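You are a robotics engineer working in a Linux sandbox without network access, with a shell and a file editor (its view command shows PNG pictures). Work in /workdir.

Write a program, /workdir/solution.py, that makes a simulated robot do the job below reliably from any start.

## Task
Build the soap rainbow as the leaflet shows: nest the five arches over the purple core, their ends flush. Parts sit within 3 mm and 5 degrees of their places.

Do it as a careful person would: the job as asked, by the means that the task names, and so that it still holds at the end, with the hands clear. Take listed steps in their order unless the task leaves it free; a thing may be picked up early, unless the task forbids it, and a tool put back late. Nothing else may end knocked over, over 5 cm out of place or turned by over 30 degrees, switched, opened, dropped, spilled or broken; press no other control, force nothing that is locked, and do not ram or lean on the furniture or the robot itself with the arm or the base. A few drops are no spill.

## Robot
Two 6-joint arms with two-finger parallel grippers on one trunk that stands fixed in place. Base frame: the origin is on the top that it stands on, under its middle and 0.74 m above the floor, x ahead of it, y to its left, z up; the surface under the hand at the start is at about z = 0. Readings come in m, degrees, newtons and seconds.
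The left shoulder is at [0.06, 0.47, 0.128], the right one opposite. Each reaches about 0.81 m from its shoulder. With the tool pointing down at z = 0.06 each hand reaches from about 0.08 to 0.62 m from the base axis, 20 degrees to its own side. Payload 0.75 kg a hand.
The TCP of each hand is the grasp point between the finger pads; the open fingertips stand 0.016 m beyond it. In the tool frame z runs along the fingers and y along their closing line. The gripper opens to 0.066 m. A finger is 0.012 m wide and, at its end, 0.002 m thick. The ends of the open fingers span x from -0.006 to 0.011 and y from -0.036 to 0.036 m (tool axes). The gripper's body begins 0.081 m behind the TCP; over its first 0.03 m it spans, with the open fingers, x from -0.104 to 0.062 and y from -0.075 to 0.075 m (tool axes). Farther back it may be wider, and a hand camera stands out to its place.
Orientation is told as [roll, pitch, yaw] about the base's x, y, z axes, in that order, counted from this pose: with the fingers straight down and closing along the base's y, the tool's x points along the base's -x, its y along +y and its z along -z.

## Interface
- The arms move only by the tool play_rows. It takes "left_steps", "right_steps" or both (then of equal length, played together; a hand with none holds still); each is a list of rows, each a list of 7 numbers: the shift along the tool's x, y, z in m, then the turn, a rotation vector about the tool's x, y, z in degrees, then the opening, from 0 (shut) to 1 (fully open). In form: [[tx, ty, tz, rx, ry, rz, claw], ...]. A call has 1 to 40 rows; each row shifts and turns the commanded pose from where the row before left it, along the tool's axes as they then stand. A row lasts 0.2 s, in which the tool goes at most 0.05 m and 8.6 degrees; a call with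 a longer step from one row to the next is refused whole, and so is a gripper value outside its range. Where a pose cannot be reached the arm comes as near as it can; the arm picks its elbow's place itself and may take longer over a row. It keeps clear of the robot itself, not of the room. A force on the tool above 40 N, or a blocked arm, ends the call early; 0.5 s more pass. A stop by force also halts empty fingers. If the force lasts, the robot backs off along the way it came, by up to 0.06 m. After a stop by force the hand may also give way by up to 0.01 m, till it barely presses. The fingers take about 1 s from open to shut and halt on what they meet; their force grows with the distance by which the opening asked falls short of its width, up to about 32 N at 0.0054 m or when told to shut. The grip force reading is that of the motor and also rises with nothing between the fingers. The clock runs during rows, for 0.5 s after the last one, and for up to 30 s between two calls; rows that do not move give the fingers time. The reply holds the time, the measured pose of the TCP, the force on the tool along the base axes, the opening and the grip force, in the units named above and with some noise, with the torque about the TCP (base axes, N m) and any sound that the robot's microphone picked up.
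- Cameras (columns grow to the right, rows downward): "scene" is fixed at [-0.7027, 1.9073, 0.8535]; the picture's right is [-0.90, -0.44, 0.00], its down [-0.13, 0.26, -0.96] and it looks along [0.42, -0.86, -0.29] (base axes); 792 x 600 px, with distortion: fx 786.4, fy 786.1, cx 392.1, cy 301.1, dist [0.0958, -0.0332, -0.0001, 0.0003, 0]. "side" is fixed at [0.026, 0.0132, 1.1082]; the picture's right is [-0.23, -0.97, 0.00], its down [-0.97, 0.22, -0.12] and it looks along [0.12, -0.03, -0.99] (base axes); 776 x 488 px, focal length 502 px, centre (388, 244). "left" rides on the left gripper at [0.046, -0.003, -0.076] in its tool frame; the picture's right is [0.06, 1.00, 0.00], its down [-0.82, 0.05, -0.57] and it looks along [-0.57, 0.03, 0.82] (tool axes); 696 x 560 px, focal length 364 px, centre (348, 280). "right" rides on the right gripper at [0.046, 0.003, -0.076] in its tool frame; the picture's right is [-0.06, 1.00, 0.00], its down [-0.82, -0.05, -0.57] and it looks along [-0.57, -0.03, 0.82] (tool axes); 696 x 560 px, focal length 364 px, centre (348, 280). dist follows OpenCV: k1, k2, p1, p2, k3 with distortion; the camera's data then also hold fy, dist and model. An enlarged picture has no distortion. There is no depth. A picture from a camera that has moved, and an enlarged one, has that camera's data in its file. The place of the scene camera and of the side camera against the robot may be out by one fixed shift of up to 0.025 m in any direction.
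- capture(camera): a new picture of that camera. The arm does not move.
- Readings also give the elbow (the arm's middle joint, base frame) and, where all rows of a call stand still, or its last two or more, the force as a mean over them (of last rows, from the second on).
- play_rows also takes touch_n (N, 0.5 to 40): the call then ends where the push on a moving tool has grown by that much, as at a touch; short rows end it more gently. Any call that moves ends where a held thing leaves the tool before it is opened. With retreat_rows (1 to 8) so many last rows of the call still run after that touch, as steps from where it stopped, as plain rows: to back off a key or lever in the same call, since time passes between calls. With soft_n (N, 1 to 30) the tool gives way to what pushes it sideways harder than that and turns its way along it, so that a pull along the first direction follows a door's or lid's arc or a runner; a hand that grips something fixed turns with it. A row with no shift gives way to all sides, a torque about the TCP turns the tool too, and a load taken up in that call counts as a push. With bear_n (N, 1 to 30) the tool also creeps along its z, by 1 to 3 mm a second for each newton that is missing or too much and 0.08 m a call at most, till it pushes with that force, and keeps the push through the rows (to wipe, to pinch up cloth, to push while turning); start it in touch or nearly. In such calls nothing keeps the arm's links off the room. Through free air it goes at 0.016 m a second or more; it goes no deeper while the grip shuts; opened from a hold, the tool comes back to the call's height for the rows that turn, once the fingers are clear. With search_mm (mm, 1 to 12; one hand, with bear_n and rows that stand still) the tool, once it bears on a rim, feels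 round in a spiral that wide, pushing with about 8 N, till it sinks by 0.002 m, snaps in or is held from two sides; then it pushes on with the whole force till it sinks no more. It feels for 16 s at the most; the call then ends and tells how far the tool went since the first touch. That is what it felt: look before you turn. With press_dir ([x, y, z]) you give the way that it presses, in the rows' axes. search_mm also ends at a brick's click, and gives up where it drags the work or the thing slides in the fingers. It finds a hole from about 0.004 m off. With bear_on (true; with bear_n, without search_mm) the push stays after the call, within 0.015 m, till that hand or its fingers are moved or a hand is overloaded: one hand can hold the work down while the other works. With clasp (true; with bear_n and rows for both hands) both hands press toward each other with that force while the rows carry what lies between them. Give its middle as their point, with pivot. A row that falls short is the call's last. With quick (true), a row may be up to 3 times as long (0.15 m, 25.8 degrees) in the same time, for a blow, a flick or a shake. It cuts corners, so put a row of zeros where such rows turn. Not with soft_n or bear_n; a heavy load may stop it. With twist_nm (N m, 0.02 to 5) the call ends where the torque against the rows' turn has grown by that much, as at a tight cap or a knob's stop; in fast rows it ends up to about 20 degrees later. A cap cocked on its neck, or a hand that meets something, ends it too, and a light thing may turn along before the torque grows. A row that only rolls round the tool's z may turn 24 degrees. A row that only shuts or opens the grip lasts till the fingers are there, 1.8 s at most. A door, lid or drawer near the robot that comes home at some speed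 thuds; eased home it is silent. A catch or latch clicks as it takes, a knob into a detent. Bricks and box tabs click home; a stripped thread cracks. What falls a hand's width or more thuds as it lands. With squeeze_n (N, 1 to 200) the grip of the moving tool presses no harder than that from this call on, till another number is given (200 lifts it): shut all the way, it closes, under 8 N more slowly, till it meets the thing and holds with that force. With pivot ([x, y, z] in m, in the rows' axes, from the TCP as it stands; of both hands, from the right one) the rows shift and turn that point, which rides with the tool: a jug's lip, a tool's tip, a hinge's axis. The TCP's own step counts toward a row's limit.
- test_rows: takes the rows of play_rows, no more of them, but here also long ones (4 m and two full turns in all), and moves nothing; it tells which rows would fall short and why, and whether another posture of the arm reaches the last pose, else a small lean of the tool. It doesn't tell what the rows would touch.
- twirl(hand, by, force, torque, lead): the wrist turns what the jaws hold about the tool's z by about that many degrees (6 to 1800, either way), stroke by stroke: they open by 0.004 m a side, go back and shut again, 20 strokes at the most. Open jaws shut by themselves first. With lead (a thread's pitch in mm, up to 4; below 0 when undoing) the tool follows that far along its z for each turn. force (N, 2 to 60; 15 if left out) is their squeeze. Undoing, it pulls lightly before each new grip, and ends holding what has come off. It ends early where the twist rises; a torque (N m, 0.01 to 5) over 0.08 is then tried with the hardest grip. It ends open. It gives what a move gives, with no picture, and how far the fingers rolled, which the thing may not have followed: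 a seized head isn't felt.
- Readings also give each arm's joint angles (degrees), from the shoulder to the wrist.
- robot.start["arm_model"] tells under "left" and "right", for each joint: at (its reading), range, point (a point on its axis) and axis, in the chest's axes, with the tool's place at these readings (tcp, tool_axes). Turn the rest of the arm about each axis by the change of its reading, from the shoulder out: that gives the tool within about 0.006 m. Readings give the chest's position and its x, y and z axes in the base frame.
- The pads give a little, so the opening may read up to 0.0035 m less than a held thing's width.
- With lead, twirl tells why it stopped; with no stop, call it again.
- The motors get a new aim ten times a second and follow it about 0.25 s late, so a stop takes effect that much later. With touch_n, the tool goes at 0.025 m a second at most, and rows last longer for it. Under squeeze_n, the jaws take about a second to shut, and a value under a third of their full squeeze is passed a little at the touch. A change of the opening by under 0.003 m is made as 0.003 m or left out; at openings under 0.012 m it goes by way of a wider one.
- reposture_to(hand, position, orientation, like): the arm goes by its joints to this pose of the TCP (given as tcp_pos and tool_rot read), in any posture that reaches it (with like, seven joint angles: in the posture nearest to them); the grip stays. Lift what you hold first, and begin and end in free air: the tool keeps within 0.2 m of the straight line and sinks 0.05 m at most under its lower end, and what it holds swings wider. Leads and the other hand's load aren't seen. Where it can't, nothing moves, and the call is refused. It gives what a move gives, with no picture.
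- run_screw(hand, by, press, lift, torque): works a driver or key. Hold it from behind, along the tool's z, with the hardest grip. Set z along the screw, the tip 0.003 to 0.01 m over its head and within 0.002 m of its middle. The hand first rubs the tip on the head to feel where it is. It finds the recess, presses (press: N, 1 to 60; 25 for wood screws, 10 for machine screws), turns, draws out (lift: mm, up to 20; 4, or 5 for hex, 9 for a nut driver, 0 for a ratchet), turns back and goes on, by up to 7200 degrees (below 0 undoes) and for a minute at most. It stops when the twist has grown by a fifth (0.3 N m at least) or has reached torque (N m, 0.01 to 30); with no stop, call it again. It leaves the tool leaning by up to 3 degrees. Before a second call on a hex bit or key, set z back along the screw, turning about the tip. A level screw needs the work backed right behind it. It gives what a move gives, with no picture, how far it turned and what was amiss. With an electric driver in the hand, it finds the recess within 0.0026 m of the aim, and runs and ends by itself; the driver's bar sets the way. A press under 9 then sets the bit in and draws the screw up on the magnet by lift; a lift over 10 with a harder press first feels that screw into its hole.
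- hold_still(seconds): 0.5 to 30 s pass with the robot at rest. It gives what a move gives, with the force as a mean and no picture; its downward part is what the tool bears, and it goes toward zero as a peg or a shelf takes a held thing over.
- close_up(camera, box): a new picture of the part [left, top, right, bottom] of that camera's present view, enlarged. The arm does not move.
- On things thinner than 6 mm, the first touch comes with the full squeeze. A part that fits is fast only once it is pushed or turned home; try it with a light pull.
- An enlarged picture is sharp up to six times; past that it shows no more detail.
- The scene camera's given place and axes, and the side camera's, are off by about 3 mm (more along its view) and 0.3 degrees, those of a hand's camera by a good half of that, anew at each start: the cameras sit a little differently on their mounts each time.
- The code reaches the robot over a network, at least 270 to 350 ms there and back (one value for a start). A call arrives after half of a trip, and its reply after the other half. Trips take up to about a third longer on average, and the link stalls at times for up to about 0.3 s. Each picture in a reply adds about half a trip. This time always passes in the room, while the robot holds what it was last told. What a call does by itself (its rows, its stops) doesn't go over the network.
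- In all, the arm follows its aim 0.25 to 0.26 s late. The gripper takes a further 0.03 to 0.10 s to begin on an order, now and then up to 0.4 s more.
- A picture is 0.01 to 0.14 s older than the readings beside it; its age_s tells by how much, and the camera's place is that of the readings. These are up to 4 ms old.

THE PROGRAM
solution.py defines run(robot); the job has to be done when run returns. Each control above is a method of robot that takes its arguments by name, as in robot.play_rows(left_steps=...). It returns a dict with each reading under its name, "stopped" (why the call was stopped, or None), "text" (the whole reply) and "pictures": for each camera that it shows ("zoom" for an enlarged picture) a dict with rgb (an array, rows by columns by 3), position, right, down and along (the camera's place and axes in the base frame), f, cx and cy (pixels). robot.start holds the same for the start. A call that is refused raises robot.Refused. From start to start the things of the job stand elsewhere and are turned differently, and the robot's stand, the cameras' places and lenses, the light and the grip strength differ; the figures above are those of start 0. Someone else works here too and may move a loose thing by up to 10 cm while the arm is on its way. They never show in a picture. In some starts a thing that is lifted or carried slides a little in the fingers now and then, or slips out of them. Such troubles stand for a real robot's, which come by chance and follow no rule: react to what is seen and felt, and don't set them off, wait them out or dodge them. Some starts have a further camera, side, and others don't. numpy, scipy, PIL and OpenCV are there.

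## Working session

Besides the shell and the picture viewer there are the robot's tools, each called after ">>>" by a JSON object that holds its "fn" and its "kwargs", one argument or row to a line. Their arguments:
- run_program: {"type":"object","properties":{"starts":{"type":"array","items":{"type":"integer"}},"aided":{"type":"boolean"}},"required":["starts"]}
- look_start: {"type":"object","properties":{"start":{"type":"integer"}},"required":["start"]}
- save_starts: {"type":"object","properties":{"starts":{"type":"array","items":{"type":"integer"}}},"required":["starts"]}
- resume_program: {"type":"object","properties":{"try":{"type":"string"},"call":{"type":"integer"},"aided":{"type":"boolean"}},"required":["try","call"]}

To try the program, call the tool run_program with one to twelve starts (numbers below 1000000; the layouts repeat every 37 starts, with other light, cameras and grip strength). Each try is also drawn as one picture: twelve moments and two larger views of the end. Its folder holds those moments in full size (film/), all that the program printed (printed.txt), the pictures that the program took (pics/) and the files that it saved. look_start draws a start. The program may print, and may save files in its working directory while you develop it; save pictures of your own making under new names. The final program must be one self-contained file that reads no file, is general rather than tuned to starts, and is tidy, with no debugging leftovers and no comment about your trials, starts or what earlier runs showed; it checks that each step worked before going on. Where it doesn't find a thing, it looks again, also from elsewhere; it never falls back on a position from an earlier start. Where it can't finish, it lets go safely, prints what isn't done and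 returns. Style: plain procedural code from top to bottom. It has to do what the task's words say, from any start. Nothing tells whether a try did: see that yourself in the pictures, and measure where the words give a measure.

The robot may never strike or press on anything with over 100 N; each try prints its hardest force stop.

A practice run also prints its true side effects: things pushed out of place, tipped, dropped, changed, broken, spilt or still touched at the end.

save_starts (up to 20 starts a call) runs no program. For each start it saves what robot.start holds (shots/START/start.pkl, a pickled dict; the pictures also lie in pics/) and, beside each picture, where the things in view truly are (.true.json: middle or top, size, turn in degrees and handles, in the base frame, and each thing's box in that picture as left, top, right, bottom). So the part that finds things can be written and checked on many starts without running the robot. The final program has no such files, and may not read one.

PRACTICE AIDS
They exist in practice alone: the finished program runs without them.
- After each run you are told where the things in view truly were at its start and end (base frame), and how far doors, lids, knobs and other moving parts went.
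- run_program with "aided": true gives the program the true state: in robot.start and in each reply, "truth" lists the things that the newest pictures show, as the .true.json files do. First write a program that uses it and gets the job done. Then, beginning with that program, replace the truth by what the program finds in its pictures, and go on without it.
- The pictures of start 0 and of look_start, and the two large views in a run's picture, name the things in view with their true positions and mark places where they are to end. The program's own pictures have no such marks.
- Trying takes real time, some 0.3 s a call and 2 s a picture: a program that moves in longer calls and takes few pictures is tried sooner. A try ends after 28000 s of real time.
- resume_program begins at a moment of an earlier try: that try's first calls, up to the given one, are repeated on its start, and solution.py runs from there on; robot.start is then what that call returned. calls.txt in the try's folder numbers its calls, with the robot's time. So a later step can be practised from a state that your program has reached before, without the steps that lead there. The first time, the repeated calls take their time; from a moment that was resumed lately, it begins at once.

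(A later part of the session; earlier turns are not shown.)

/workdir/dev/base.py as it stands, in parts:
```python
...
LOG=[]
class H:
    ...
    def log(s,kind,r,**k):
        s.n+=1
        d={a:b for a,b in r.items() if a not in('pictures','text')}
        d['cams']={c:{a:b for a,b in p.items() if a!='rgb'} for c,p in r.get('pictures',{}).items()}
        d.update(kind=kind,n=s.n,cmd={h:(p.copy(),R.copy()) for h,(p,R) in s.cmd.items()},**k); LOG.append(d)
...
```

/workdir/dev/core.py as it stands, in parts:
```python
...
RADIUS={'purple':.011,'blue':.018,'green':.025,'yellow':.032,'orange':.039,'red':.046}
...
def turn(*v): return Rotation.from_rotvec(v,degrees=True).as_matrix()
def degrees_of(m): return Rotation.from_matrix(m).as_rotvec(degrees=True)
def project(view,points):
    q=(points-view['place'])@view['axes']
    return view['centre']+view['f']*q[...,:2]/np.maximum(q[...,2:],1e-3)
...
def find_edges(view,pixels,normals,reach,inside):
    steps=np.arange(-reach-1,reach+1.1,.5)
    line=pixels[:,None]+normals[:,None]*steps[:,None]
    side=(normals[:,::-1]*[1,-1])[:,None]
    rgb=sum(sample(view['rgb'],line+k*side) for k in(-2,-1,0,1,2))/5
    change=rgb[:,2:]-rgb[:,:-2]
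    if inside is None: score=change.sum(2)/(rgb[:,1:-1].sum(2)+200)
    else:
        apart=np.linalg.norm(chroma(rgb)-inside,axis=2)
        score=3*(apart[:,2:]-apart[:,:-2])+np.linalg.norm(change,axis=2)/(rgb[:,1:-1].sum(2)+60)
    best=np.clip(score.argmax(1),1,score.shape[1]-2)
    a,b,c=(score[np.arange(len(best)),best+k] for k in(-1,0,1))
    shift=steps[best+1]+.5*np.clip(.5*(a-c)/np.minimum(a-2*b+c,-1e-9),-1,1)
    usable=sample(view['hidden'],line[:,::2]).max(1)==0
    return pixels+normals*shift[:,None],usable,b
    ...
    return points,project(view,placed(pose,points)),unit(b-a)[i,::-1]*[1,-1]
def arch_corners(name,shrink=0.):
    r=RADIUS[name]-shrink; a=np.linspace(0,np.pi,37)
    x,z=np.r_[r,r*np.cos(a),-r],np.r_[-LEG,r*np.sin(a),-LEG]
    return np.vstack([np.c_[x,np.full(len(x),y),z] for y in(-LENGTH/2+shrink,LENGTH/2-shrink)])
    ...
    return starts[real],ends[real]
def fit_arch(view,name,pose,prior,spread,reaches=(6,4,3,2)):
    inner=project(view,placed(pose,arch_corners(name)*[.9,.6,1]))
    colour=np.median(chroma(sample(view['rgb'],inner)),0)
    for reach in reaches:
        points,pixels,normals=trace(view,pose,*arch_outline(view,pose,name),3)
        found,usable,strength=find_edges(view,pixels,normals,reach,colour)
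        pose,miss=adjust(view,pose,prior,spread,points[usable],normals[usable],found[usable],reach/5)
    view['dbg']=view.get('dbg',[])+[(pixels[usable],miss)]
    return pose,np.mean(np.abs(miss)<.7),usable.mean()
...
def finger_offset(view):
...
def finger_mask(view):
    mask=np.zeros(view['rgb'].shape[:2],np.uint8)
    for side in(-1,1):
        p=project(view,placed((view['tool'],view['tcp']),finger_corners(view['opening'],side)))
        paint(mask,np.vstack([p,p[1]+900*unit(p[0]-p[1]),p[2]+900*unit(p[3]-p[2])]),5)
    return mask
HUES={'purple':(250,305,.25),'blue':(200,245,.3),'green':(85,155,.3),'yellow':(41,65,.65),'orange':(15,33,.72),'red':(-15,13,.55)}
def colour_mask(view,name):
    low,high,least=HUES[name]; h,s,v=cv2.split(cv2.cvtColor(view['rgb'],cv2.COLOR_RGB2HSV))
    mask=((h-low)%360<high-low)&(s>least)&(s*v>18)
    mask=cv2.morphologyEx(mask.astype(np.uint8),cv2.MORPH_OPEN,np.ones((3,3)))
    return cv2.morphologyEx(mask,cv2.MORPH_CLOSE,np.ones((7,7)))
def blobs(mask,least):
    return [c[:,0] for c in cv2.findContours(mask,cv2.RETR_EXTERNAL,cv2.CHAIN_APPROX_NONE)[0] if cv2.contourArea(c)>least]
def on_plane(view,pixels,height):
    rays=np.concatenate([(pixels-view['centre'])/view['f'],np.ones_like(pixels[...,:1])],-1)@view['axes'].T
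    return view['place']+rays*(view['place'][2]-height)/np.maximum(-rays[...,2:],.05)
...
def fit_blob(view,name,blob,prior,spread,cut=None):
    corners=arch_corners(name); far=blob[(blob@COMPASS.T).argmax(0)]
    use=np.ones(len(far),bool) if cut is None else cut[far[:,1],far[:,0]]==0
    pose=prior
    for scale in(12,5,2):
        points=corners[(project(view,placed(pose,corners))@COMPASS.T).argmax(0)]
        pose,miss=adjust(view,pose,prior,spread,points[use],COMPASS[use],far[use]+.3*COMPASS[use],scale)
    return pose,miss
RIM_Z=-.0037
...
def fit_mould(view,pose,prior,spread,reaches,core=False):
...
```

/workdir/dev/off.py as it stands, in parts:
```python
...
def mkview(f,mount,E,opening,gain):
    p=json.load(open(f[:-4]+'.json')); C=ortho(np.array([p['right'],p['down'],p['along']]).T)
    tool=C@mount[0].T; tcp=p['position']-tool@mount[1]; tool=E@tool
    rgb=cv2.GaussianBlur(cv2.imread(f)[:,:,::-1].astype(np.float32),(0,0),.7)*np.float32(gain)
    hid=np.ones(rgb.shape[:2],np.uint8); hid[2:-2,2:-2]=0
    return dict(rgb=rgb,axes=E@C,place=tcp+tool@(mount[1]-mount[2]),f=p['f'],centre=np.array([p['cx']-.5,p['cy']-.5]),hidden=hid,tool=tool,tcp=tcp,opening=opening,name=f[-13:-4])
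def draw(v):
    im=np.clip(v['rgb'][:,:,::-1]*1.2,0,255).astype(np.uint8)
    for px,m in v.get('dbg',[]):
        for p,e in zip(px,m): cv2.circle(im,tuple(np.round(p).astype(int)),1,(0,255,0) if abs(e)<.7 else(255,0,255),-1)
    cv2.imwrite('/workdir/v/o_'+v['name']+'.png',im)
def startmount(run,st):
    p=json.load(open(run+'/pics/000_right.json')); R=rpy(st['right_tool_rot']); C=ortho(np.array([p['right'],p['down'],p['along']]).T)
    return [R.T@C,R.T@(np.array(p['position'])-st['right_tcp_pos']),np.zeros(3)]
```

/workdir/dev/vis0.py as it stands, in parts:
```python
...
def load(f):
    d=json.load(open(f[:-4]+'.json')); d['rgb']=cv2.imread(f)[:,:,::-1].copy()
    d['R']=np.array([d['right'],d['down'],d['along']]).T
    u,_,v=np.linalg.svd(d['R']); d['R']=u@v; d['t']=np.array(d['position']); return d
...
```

View /workdir/v/s.png

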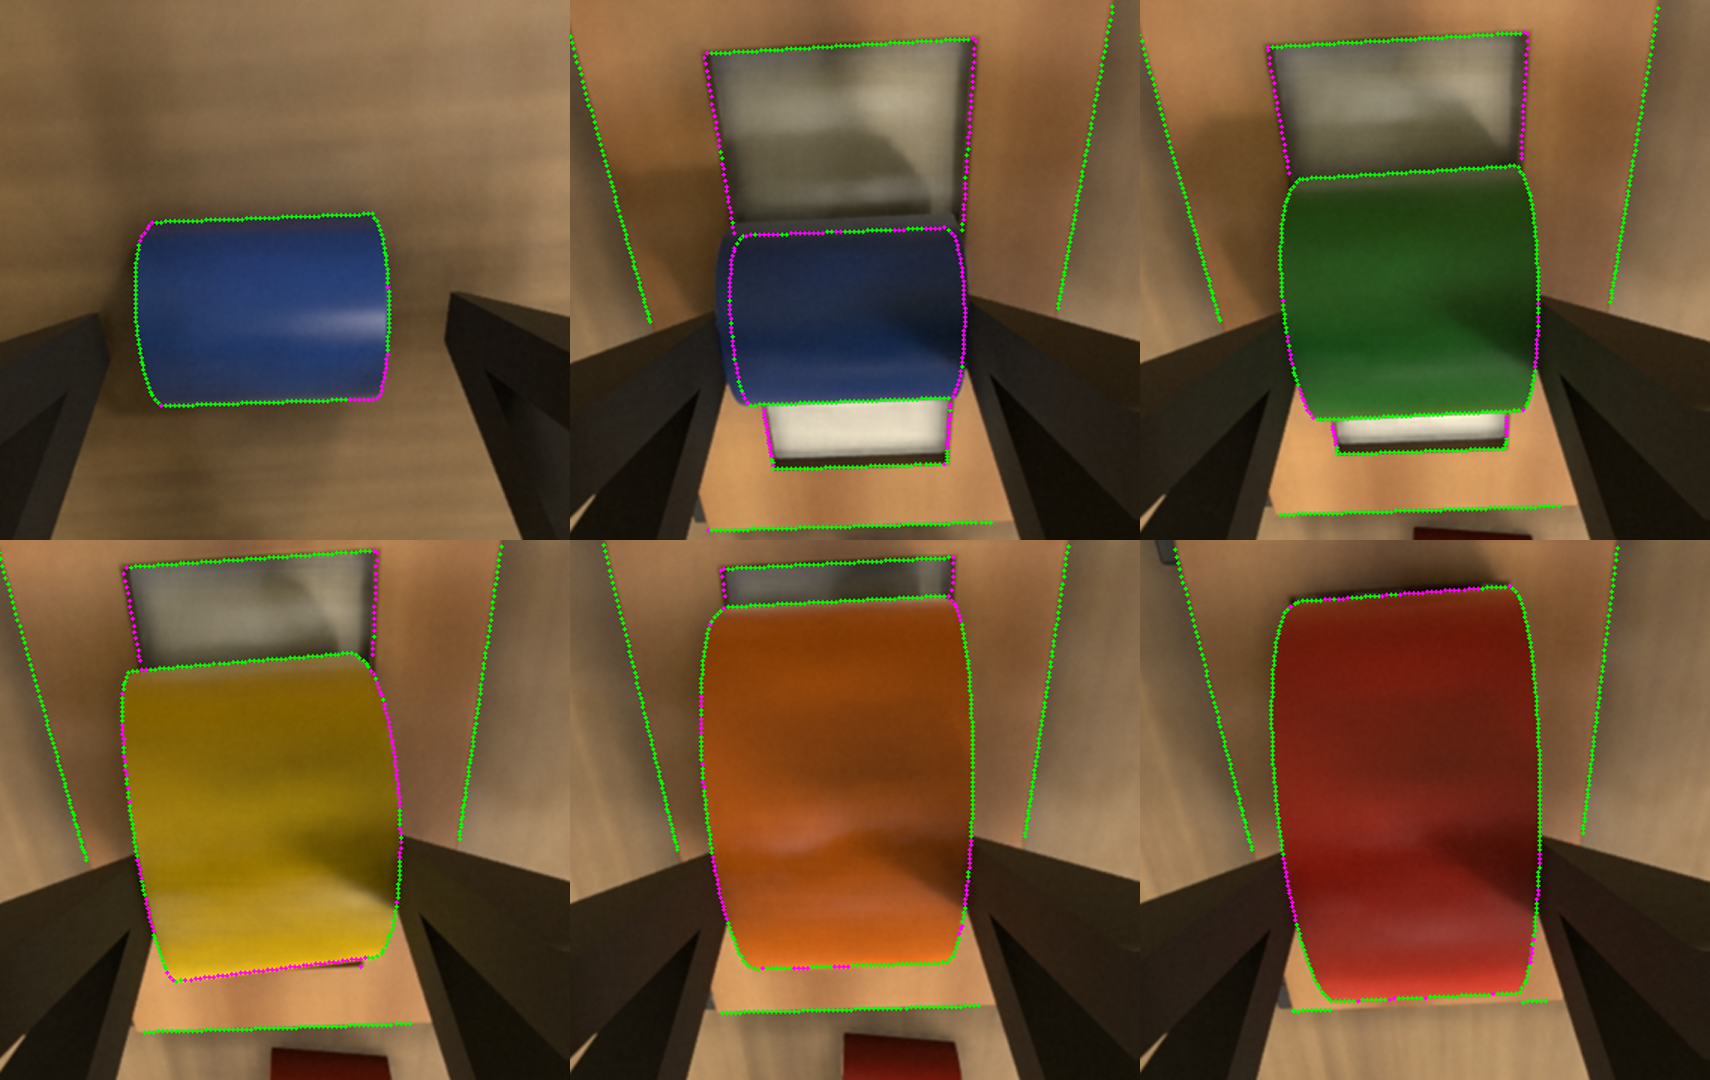

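```bash
cd /workdir; python3 - <<'EOF'
s=open('dev/core.py').read()
old=s[s.index("    best=np.clip(score.argmax(1)"):s.index("    shift=steps")]
new='''    near=np.abs(np.arange(score.shape[1])-score.argmax(1)[:,None])<=2
    contrast=np.linalg.norm(change,axis=2)
    best=np.clip((contrast*near).argmax(1),1,score.shape[1]-2)
    a,b,c=(contrast[np.arange(len(best)),best+k] for k in(-1,0,1))
'''
s=s.replace(old,new).replace("'blue':(200,245,.3)","'blue':(190,250,.15)").replace("(s*v>18)","(s*v>8)")
s=s.replace("reaches=(6,4,3,2)","reaches=(14,9,6,4,3,2)")
s=s.replace("""def arch_corners(name,shrink=0.):
    r=RADIUS[name]-shrink;""","""DIM=[0,0,0]
def arch_corners(name):
    shrink=DIM[1]; r=RADIUS[name]-DIM[0];""").replace("np.r_[-LEG,r*np.sin(a),-LEG]","np.r_[-LEG+DIM[2],r*np.sin(a),-LEG+DIM[2]]")
open('dev/core.py','w').write(s)
EOF
cat > dev/t2.py <<'EOF'
from off import *; import core
run='/workdir/runs/009_start5'; st,LOG=pickle.load(open(run+'/log.pkl','rb'))
L=[dict(l,op=LOG[i-1]['right_opening']) for i,l in enumerate(LOG) if l['kind']=='pic']; F=sorted(glob.glob(run+'/pics/*right.png'))[1:]
mount=startmount(run,st); E=turn(.65,0,.5)@turn(-2,-2.9,4.5)
mount[2]=finger_offset(mkview(F[0],mount,E,.066,1))[0]
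V=[]
for i,(l,f) in enumerate(zip(L,F)):
    name=list(RADIUS)[1+i//11]; v=mkview(f,mount,E,l['op'],1); t=[t for t in l['truth'] if name+' soap' in t['name']][0]
    prior=(turn(0,0,t['yaw']),np.array(t['centre'])+[0,0,LEG-t['size'][2]/2])
    c=project(v,prior[1]); B=blobs(colour_mask(v,name),300); b=min(B,key=lambda b:np.linalg.norm(b.mean(0)-c))
    p0,miss=fit_blob(v,name,b,prior,[6,2,10,.02,.02,.02]); V.append((v,name,prior,p0,t,l['tag']))
for dim in([0,0,0],[0,.0001,0],[0,.0002,0],[.0002,0,0],[.0002,.0001,0],[-.0002,0,0],[0,0,.0005],[0,0,.001],[0,-.0001,0]):
    core.DIM[:]=dim; o={}
    for v,name,prior,p0,t,tag in V:
        if t['tilt']>2: continue
        v['dbg']=[]; p,q,u=fit_arch(v,name,p0,prior,[6,5,10,.02,.02,.02]); d=degrees_of(p[0]@prior[0].T)@v['tool']
        o.setdefault(name,[]).append([np.mean(np.minimum(np.abs(v['dbg'][0][1]),1.5)),d[1],(p[1]-prior[1])[2]*1e3])
    print(np.array(dim)*1e3,*[np.median(x,0) for x in o.values()])
M=(turn(0,0,-90),np.array([.24,-.1,.028])); core.DIM[:]=[0,0,0]
from scipy.optimize import least_squares
run='/workdir/runs/004_start5'
for f in sorted(glob.glob(run+'/pics/*right.png'))[1:]:
    v=mkview(f,mount,E,.066,1); v['hidden']|=finger_mask(v)
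    m,q,n=fit_mould(v,M,M,[3,3,3,.01,.01,.01],(20,16,10,6,4,3,2),True)
    px,miss=v['dbg'][0]; P=(on_plane(v,px,m[1][2]+RIM_Z)-m[1])@m[0]; sc=v['f']/(v['place'][2]-.024)/1e3
    g=[abs(P[:,0])>.066,abs(P[:,1])>.044,(abs(abs(P[:,0])-.047)<.001)&(abs(P[:,1])<.022),(abs(abs(P[:,1])-.0235)<.001)&(abs(P[:,0])>.02)]
    print(v['name'],v['tcp'],'q %.2f'%q,(m[1]-M[1])*1e3,degrees_of(m[0]@M[0].T),np.array([np.median(miss[k])/sc for k in g])); draw(v)
EOF
cd dev; python3 t2.py 2>&1 | grep -v Warn
```

```text
[0. 0. 0.] [0.3  2.1  1.21] [0.28 2.65 1.53] [0.33 1.12 2.36] [0.25 3.8  1.34] [0.27 3.86 1.88]
[0.  0.1 0. ] [0.29 0.47 1.47] [0.26 0.86 1.78] [0.26 0.16 2.75] [0.23 1.74 1.65] [0.24 1.67 2.18]
[0.  0.2 0. ] [ 0.3  -1.23  1.92] [ 0.29 -1.54  2.07] [ 0.25 -1.94  3.1 ] [ 0.24 -0.29  2.11] [ 0.26 -0.31  2.46]
[0.2 0.  0. ] [0.38 3.8  1.61] [0.36 2.7  1.63] [0.38 0.9  2.48] [0.29 5.62 1.59] [0.33 5.15 2.19]
[0.2 0.1 0. ] [0.33 3.86 2.03] [0.34 1.56 2.  ] [0.34 0.21 2.93] [0.26 4.01 2.04] [0.26 3.82 2.46]
[-0.2  0.   0. ] [ 0.3  -1.94  0.77] [ 0.28 -1.02  1.11] [ 0.25 -0.79  2.07] [0.23 1.55 1.03] [0.24 1.78 1.6 ]
[0.  0.  0.5] [0.33 2.96 1.27] [0.35 0.82 1.29] [0.37 0.71 2.35] [0.26 4.33 1.34] [0.28 5.12 1.89]
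[0. 0. 1.] [0.44 0.24 1.21] [0.38 0.97 1.37] [0.41 0.35 2.24] [0.28 4.7  1.32] [0.29 3.61 1.9 ]
[ 0.  -0.1  0. ] [0.32 3.23 0.89] [0.34 1.79 1.  ] [0.38 1.32 1.94] [0.28 5.59 0.99] [0.34 5.98 1.36]
004_right [ 0.24 -0.1   0.2 ] q 0.79 [-3.41 -1.9  -0.09] [ 0.8  -0.27  1.12] [ 0.12 -0.    0.08  0.42]
010_right [ 0.24 -0.1   0.14] q 0.75 [-2.61 -1.84  0.63] [0.68 0.   0.54] [ 0.04 -0.    0.23  0.49]
012_right [ 0.24 -0.1   0.1 ] q 0.73 [-2.07 -1.84  0.93] [ 0.54 -0.02  0.09] [-0.01 -0.   -0.13  0.5 ]
101_right [ 0.24 -0.1   0.08] q 0.74 [-1.43 -1.87  1.04] [ 0.38 -0.12 -0.13] [ 0.01  0.   -0.03  0.58]
104_right [ 0.24 -0.1   0.13] q 0.72 [-2.25 -1.87  0.82] [ 0.58 -0.08  0.39] [0.04 0.01 0.22 0.47]
107_right [ 0.24 -0.1   0.13] q 0.71 [-3.44 -2.28  1.27] [0.36 0.01 0.5 ] [ 0.14 -0.04  0.69  0.12]
109_right [ 0.24 -0.1   0.13] q 0.63 [-4.25 -1.59  1.61] [0.18 0.09 0.52] [0.01 0.04 1.21 0.33]
113_right [ 0.24 -0.1   0.13] q 0.70 [-4.28 -0.31  1.11] [-0.39  0.15  0.34] [ 0.05 -0.    0.7   0.44]
115_right [ 0.24 -0.1   0.13] q 0.70 [-3.7  -0.07  1.13] [-0.21  0.27  0.43] [0.   0.05 0.22 0.44]
118_right [ 0.24 -0.1   0.13] q 0.60 [-4.19 -1.77  1.49] [-0.02  0.11  0.39] [0.01 0.03 1.24 0.22]
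120_right [ 0.24 -0.1   0.14] q 0.64 [-2.48 -1.79  0.62] [-0.44 -0.14  0.4 ] [-0.01  0.02  0.05  0.37]
```

```bash
cd /workdir; cat > src/p0_head.py <<'EOF'
"""Build the soap rainbow: nest five arches over the purple core of the mould.

The right hand does the work and its camera does all the measuring. A pose is a pair
(axes, place) in the base frame. An arch's frame, like the mould's, lies at the middle of
its curve: x across its width, y along its length, z towards its crown.
"""
import cv2
import numpy as np
from scipy.spatial.transform import Rotation

# The parts (m), from the core outwards, and their colours (hue from, hue to, least saturation).
RADIUS = {"purple": 0.011, "blue": 0.018, "green": 0.025, "yellow": 0.032, "orange": 0.039, "red": 0.046}
HUES = {"purple": (255, 310, 0.2), "blue": (190, 250, 0.15), "green": (80, 160, 0.3),
        "yellow": (41, 65, 0.65), "orange": (15, 33, 0.74), "red": (-15, 13, 0.55)}
LAYERS = list(RADIUS)
HALF_LENGTH = 0.02235
LEG = 0.008
WALL = 0.0065
CORE_HEIGHT = 0.028
RIM = -0.0037
BLOCK = np.array([[0.07, 0.046, RIM], [-0.07, 0.046, RIM], [-0.07, -0.046, RIM], [0.07, -0.046, RIM]])
POCKET = np.array([[0.047, 0.023, RIM], [-0.047, 0.023, RIM], [-0.047, -0.023, RIM], [0.047, -0.023, RIM]])
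TABLE_RGB = np.array([125.0, 97.0, 68.0])

# The robot.
DOWN = np.diag([-1.0, 1.0, -1.0])
SHOULDERS = {"left": np.array([0.06, 0.47, 0.128]), "right": np.array([0.06, -0.47, 0.128])}
WRIST = 0.2
JOINTS = [0, 1, 3, 4, 5, 6]
DEAD_BAND = np.radians([0.38, 0.7, -0.65, 0.5, 0.55, 0.6])
FULL_OPENING = 0.066
FINGER = np.array([[0.0126, 0.0101, -0.005], [0.0086, 0, 0.016], [-0.0017, 0, 0.016], [-0.0061, 0, -0.01]])
TIP = np.array([0.0035, 0, 0.016])
SQUEEZE = 20


# ---------------------------------------------------------------- geometry

def unit(vectors):
    return vectors / (np.linalg.norm(vectors, axis=-1, keepdims=True) + 1e-12)


def turn(x, y, z):
    """Rotation matrix of a rotation vector in degrees."""
    return Rotation.from_rotvec([x, y, z], degrees=True).as_matrix()


def degrees_of(matrix):
    """Rotation vector, in degrees, of a rotation matrix."""
    return Rotation.from_matrix(matrix).as_rotvec(degrees=True)


def placed(pose, points):
    return points @ pose[0].T + pose[1]


def compose(first, second):
    return first[0] @ second[0], placed(first, second[1])


def inverse(pose):
    return pose[0].T, -pose[1] @ pose[0]


def shifted(pose, shift):
    return pose[0], pose[1] + shift


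def gap(pose, goal):
    """How far a pose is off its goal, along (m) and about (degrees) the goal's axes."""
    axes, place = compose(inverse(goal), pose)
    return place, degrees_of(axes)


def facing(pose, direction):
    """The pose of a two-ended part, counted so that its x points with the direction."""
    return pose if pose[0][:, 0] @ direction >= 0 else (pose[0] @ turn(0, 0, 180), pose[1])


def leaning(lean_x, lean_y, yaw):
    """Tool axes: fingers down, turned by yaw, then leant about the base's x and y."""
    return turn(lean_x, lean_y, 0) @ turn(0, 0, yaw) @ DOWN


def lean_of(pose, hand="right"):
    """The inverse of leaning, with the yaw that the wrist's roll can take; and that roll."""
    along = pose[0][:, 2]
    lean = unit(np.cross([0, 0, -1], along)) * np.degrees(np.arccos(np.clip(-along[2], -1, 1)))
    yaw = degrees_of(turn(*-lean) @ pose[0] @ DOWN)[2]
    wrist = pose[1] - WRIST * along - SHOULDERS[hand]
    heading = np.degrees(np.arctan2(wrist[1], wrist[0]))
    roll = (yaw - heading + 180) % 360 - 180
    return np.array([lean[0], lean[1], heading + roll]), roll

EOF
cat > src/p1_move.py <<'EOF'

# ---------------------------------------------------------------- moving

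def read_pose(reply, hand):
    axes = Rotation.from_euler("xyz", reply[hand + "_tool_rot"], degrees=True).as_matrix() @ DOWN
    return axes, np.array(reply[hand + "_tcp_pos"], float)


def camera_pose(picture):
    axes = Rotation.from_matrix(np.array([picture["right"], picture["down"], picture["along"]]).T)
    return axes.as_matrix(), np.array(picture["position"], float)


def new_arm(robot, hand):
    """What is known of an arm. 'aim' is its commanded pose and 'sag' how far it rests off that;
    'skew' turns its readings into the true orientation; 'mount' is its camera in the tool frame."""
    pose = read_pose(robot.start, hand)
    return {"robot": robot, "hand": hand, "reply": robot.start, "aim": pose, "claw": 1.0,
            "sag": np.zeros(6), "skew": np.eye(3), "gain": np.ones(3), "mount_error": np.zeros(3),
            "mount": compose(inverse(pose), camera_pose(robot.start["pictures"][hand]))}


def tool_pose(arm):
    axes, place = read_pose(arm["reply"], arm["hand"])
    return arm["skew"] @ axes, place


def opening(arm):
    return arm["reply"][arm["hand"] + "_opening"]


def rows_through(arm, aims):
    rows = []
    for before, after in zip([arm["aim"]] + aims, aims):
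        rows.append(np.r_[(*gap(after, before), arm["claw"])].tolist())
    return {arm["hand"] + "_steps": rows}


def play(arm, aims, **options):
    """Send the hand through commanded poses. False if it was stopped on the way."""
    for first in range(0, len(aims), 40):
        part = aims[first:first + 40]
        arm["reply"] = arm["robot"].play_rows(**rows_through(arm, part), **options)
        arm["aim"] = part[-1]
        reached = read_pose(arm["reply"], arm["hand"])
        shift, twist = gap(reached, arm["aim"])
        if arm["reply"]["stopped"] or np.linalg.norm(shift) > 0.03 or np.linalg.norm(twist) > 8:
            print("move cut short:", arm["reply"]["stopped"] or "out of reach")
            arm["aim"] = reached
            return False
    return True


def aim_for(arm, pose):
    """The pose to command so that the tool comes to rest at the given one."""
    return turn(*-arm["sag"][3:]) @ arm["skew"].T @ pose[0], pose[1] - arm["sag"][:3]


def way_between(hand, start, end, step, swing=6):
    """Poses along the straight line, rolling the way round that the wrist allows."""
    lean_from, lean_to = lean_of(start, hand)[0], lean_of(end, hand)[0]
    count = 1 + int(max(np.linalg.norm(end[1] - start[1]) / step, np.linalg.norm(lean_to - lean_from) / swing))
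    return [(leaning(*(lean_from + share * (lean_to - lean_from))), start[1] + share * (end[1] - start[1]))
            for share in np.arange(1, count + 1) / count]


def glide(arm, poses, step=0.025):
    aims = [arm["aim"]]
    for pose in poses:
        aims += way_between(arm["hand"], aims[-1], aim_for(arm, pose), step)
    return play(arm, aims[1:] + aims[-1:])


def travel(arm, pose, height):
    """Up to the height, across, and down to the pose."""
    axes, place = tool_pose(arm)
    rise = [(axes, np.r_[place[:2], height])] if place[2] < height - 0.015 else []
    above = [(pose[0], np.r_[pose[1][:2], height])] if pose[1][2] < height else []
    return glide(arm, rise + above + [pose])


def friction_band(arm):
    """The tool's shift and turn when every joint is led across its friction."""
    model = arm["robot"].start["arm_model"][arm["hand"]]
    angles = arm["reply"][arm["hand"] + "_joint angles"]
    link, joints = (np.eye(3), np.zeros(3)), []
    for i in JOINTS:
        axis, point = unit(np.array(model["axis"][i], float)), np.array(model["point"][i], float)
        joints.append((link[0] @ axis, placed(link, point)))
        swing = turn(*axis * (angles[i] - model["at"][i]))
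        link = compose(link, (swing, point - swing @ point))
    tcp = placed(link, np.array(model["tcp"], float))
    return DEAD_BAND @ np.array([np.r_[np.cross(axis, tcp - point), np.degrees(axis)] for axis, point in joints])


def shake_to(arm, pose, strongest=1.5):
    """Go to a near pose and rock the joints, less and less, so that friction lets them reach it."""
    aim, band = aim_for(arm, pose), friction_band(arm)
    aims = way_between(arm["hand"], arm["aim"], aim, 0.005, 3)
    for i, size in enumerate(np.linspace(strongest, 0.5, 8)):
        rock = (-1) ** i * size * band
        aims += [(turn(*rock[3:]) @ aim[0], aim[1] + rock[:3])] * 2
    return play(arm, aims + [aim] * 2)


def settle(arm, pose, within):
    """Bring the tool to a near pose in free air, learning how it sags there."""
    for _ in range(3):
        if not shake_to(arm, pose):
            return False
        axes, place = tool_pose(arm)
        error = np.r_[place - pose[1], degrees_of(axes @ pose[0].T)]
        arm["sag"] = np.clip(arm["sag"] + error, -SAG_LIMIT, SAG_LIMIT)
        if np.linalg.norm(error[:3]) < within:
            break
    return True


def set_claw(arm, claw):
    arm["claw"] = claw
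    return play(arm, [arm["aim"]] * 7, squeeze_n=SQUEEZE)

EOF
sed -i 's/^SQUEEZE = 20/SQUEEZE = 20\nSAG_LIMIT = np.array([0.015, 0.015, 0.018, 4, 4, 4])/' src/p0_head.py
cat > dev/e7.py <<'EOF'
import pickle
SURVEY=[(-0.44,-8),(-0.38,0),(-0.27,0),(-0.17,0),(-0.10,6),(-0.05,15),(0,25)]
def run(robot):
    left=new_arm(robot,'left'); arm=new_arm(robot,'right'); out=[]
    travel(left,(leaning(0,0,0),np.array([.28,.42,.28])),.28)
    def pic():
        r=robot.capture(camera='right'); out.append((r['pictures']['right'],r['truth'],opening(arm)))
    for y,lean in SURVEY:
        travel(arm,(leaning(lean,0,90),np.array([.27,y,.27])),.27); pic()
    M=np.array([t for t in robot.start['truth']+sum([o[1] for o in out],[]) if 'mould' in t['name']][0]['centre'])
    for d in([.04,0,.11],[-.02,-.02,.10]):
        travel(arm,(leaning(0,0,90),M*[1,1,0]+d),.11); pic()
    pickle.dump((arm['mount'],out),open('survey.pkl','wb'))
EOF
cat src/p0_head.py src/p1_move.py dev/e7.py > solution.py
```

```text
(no output)
```

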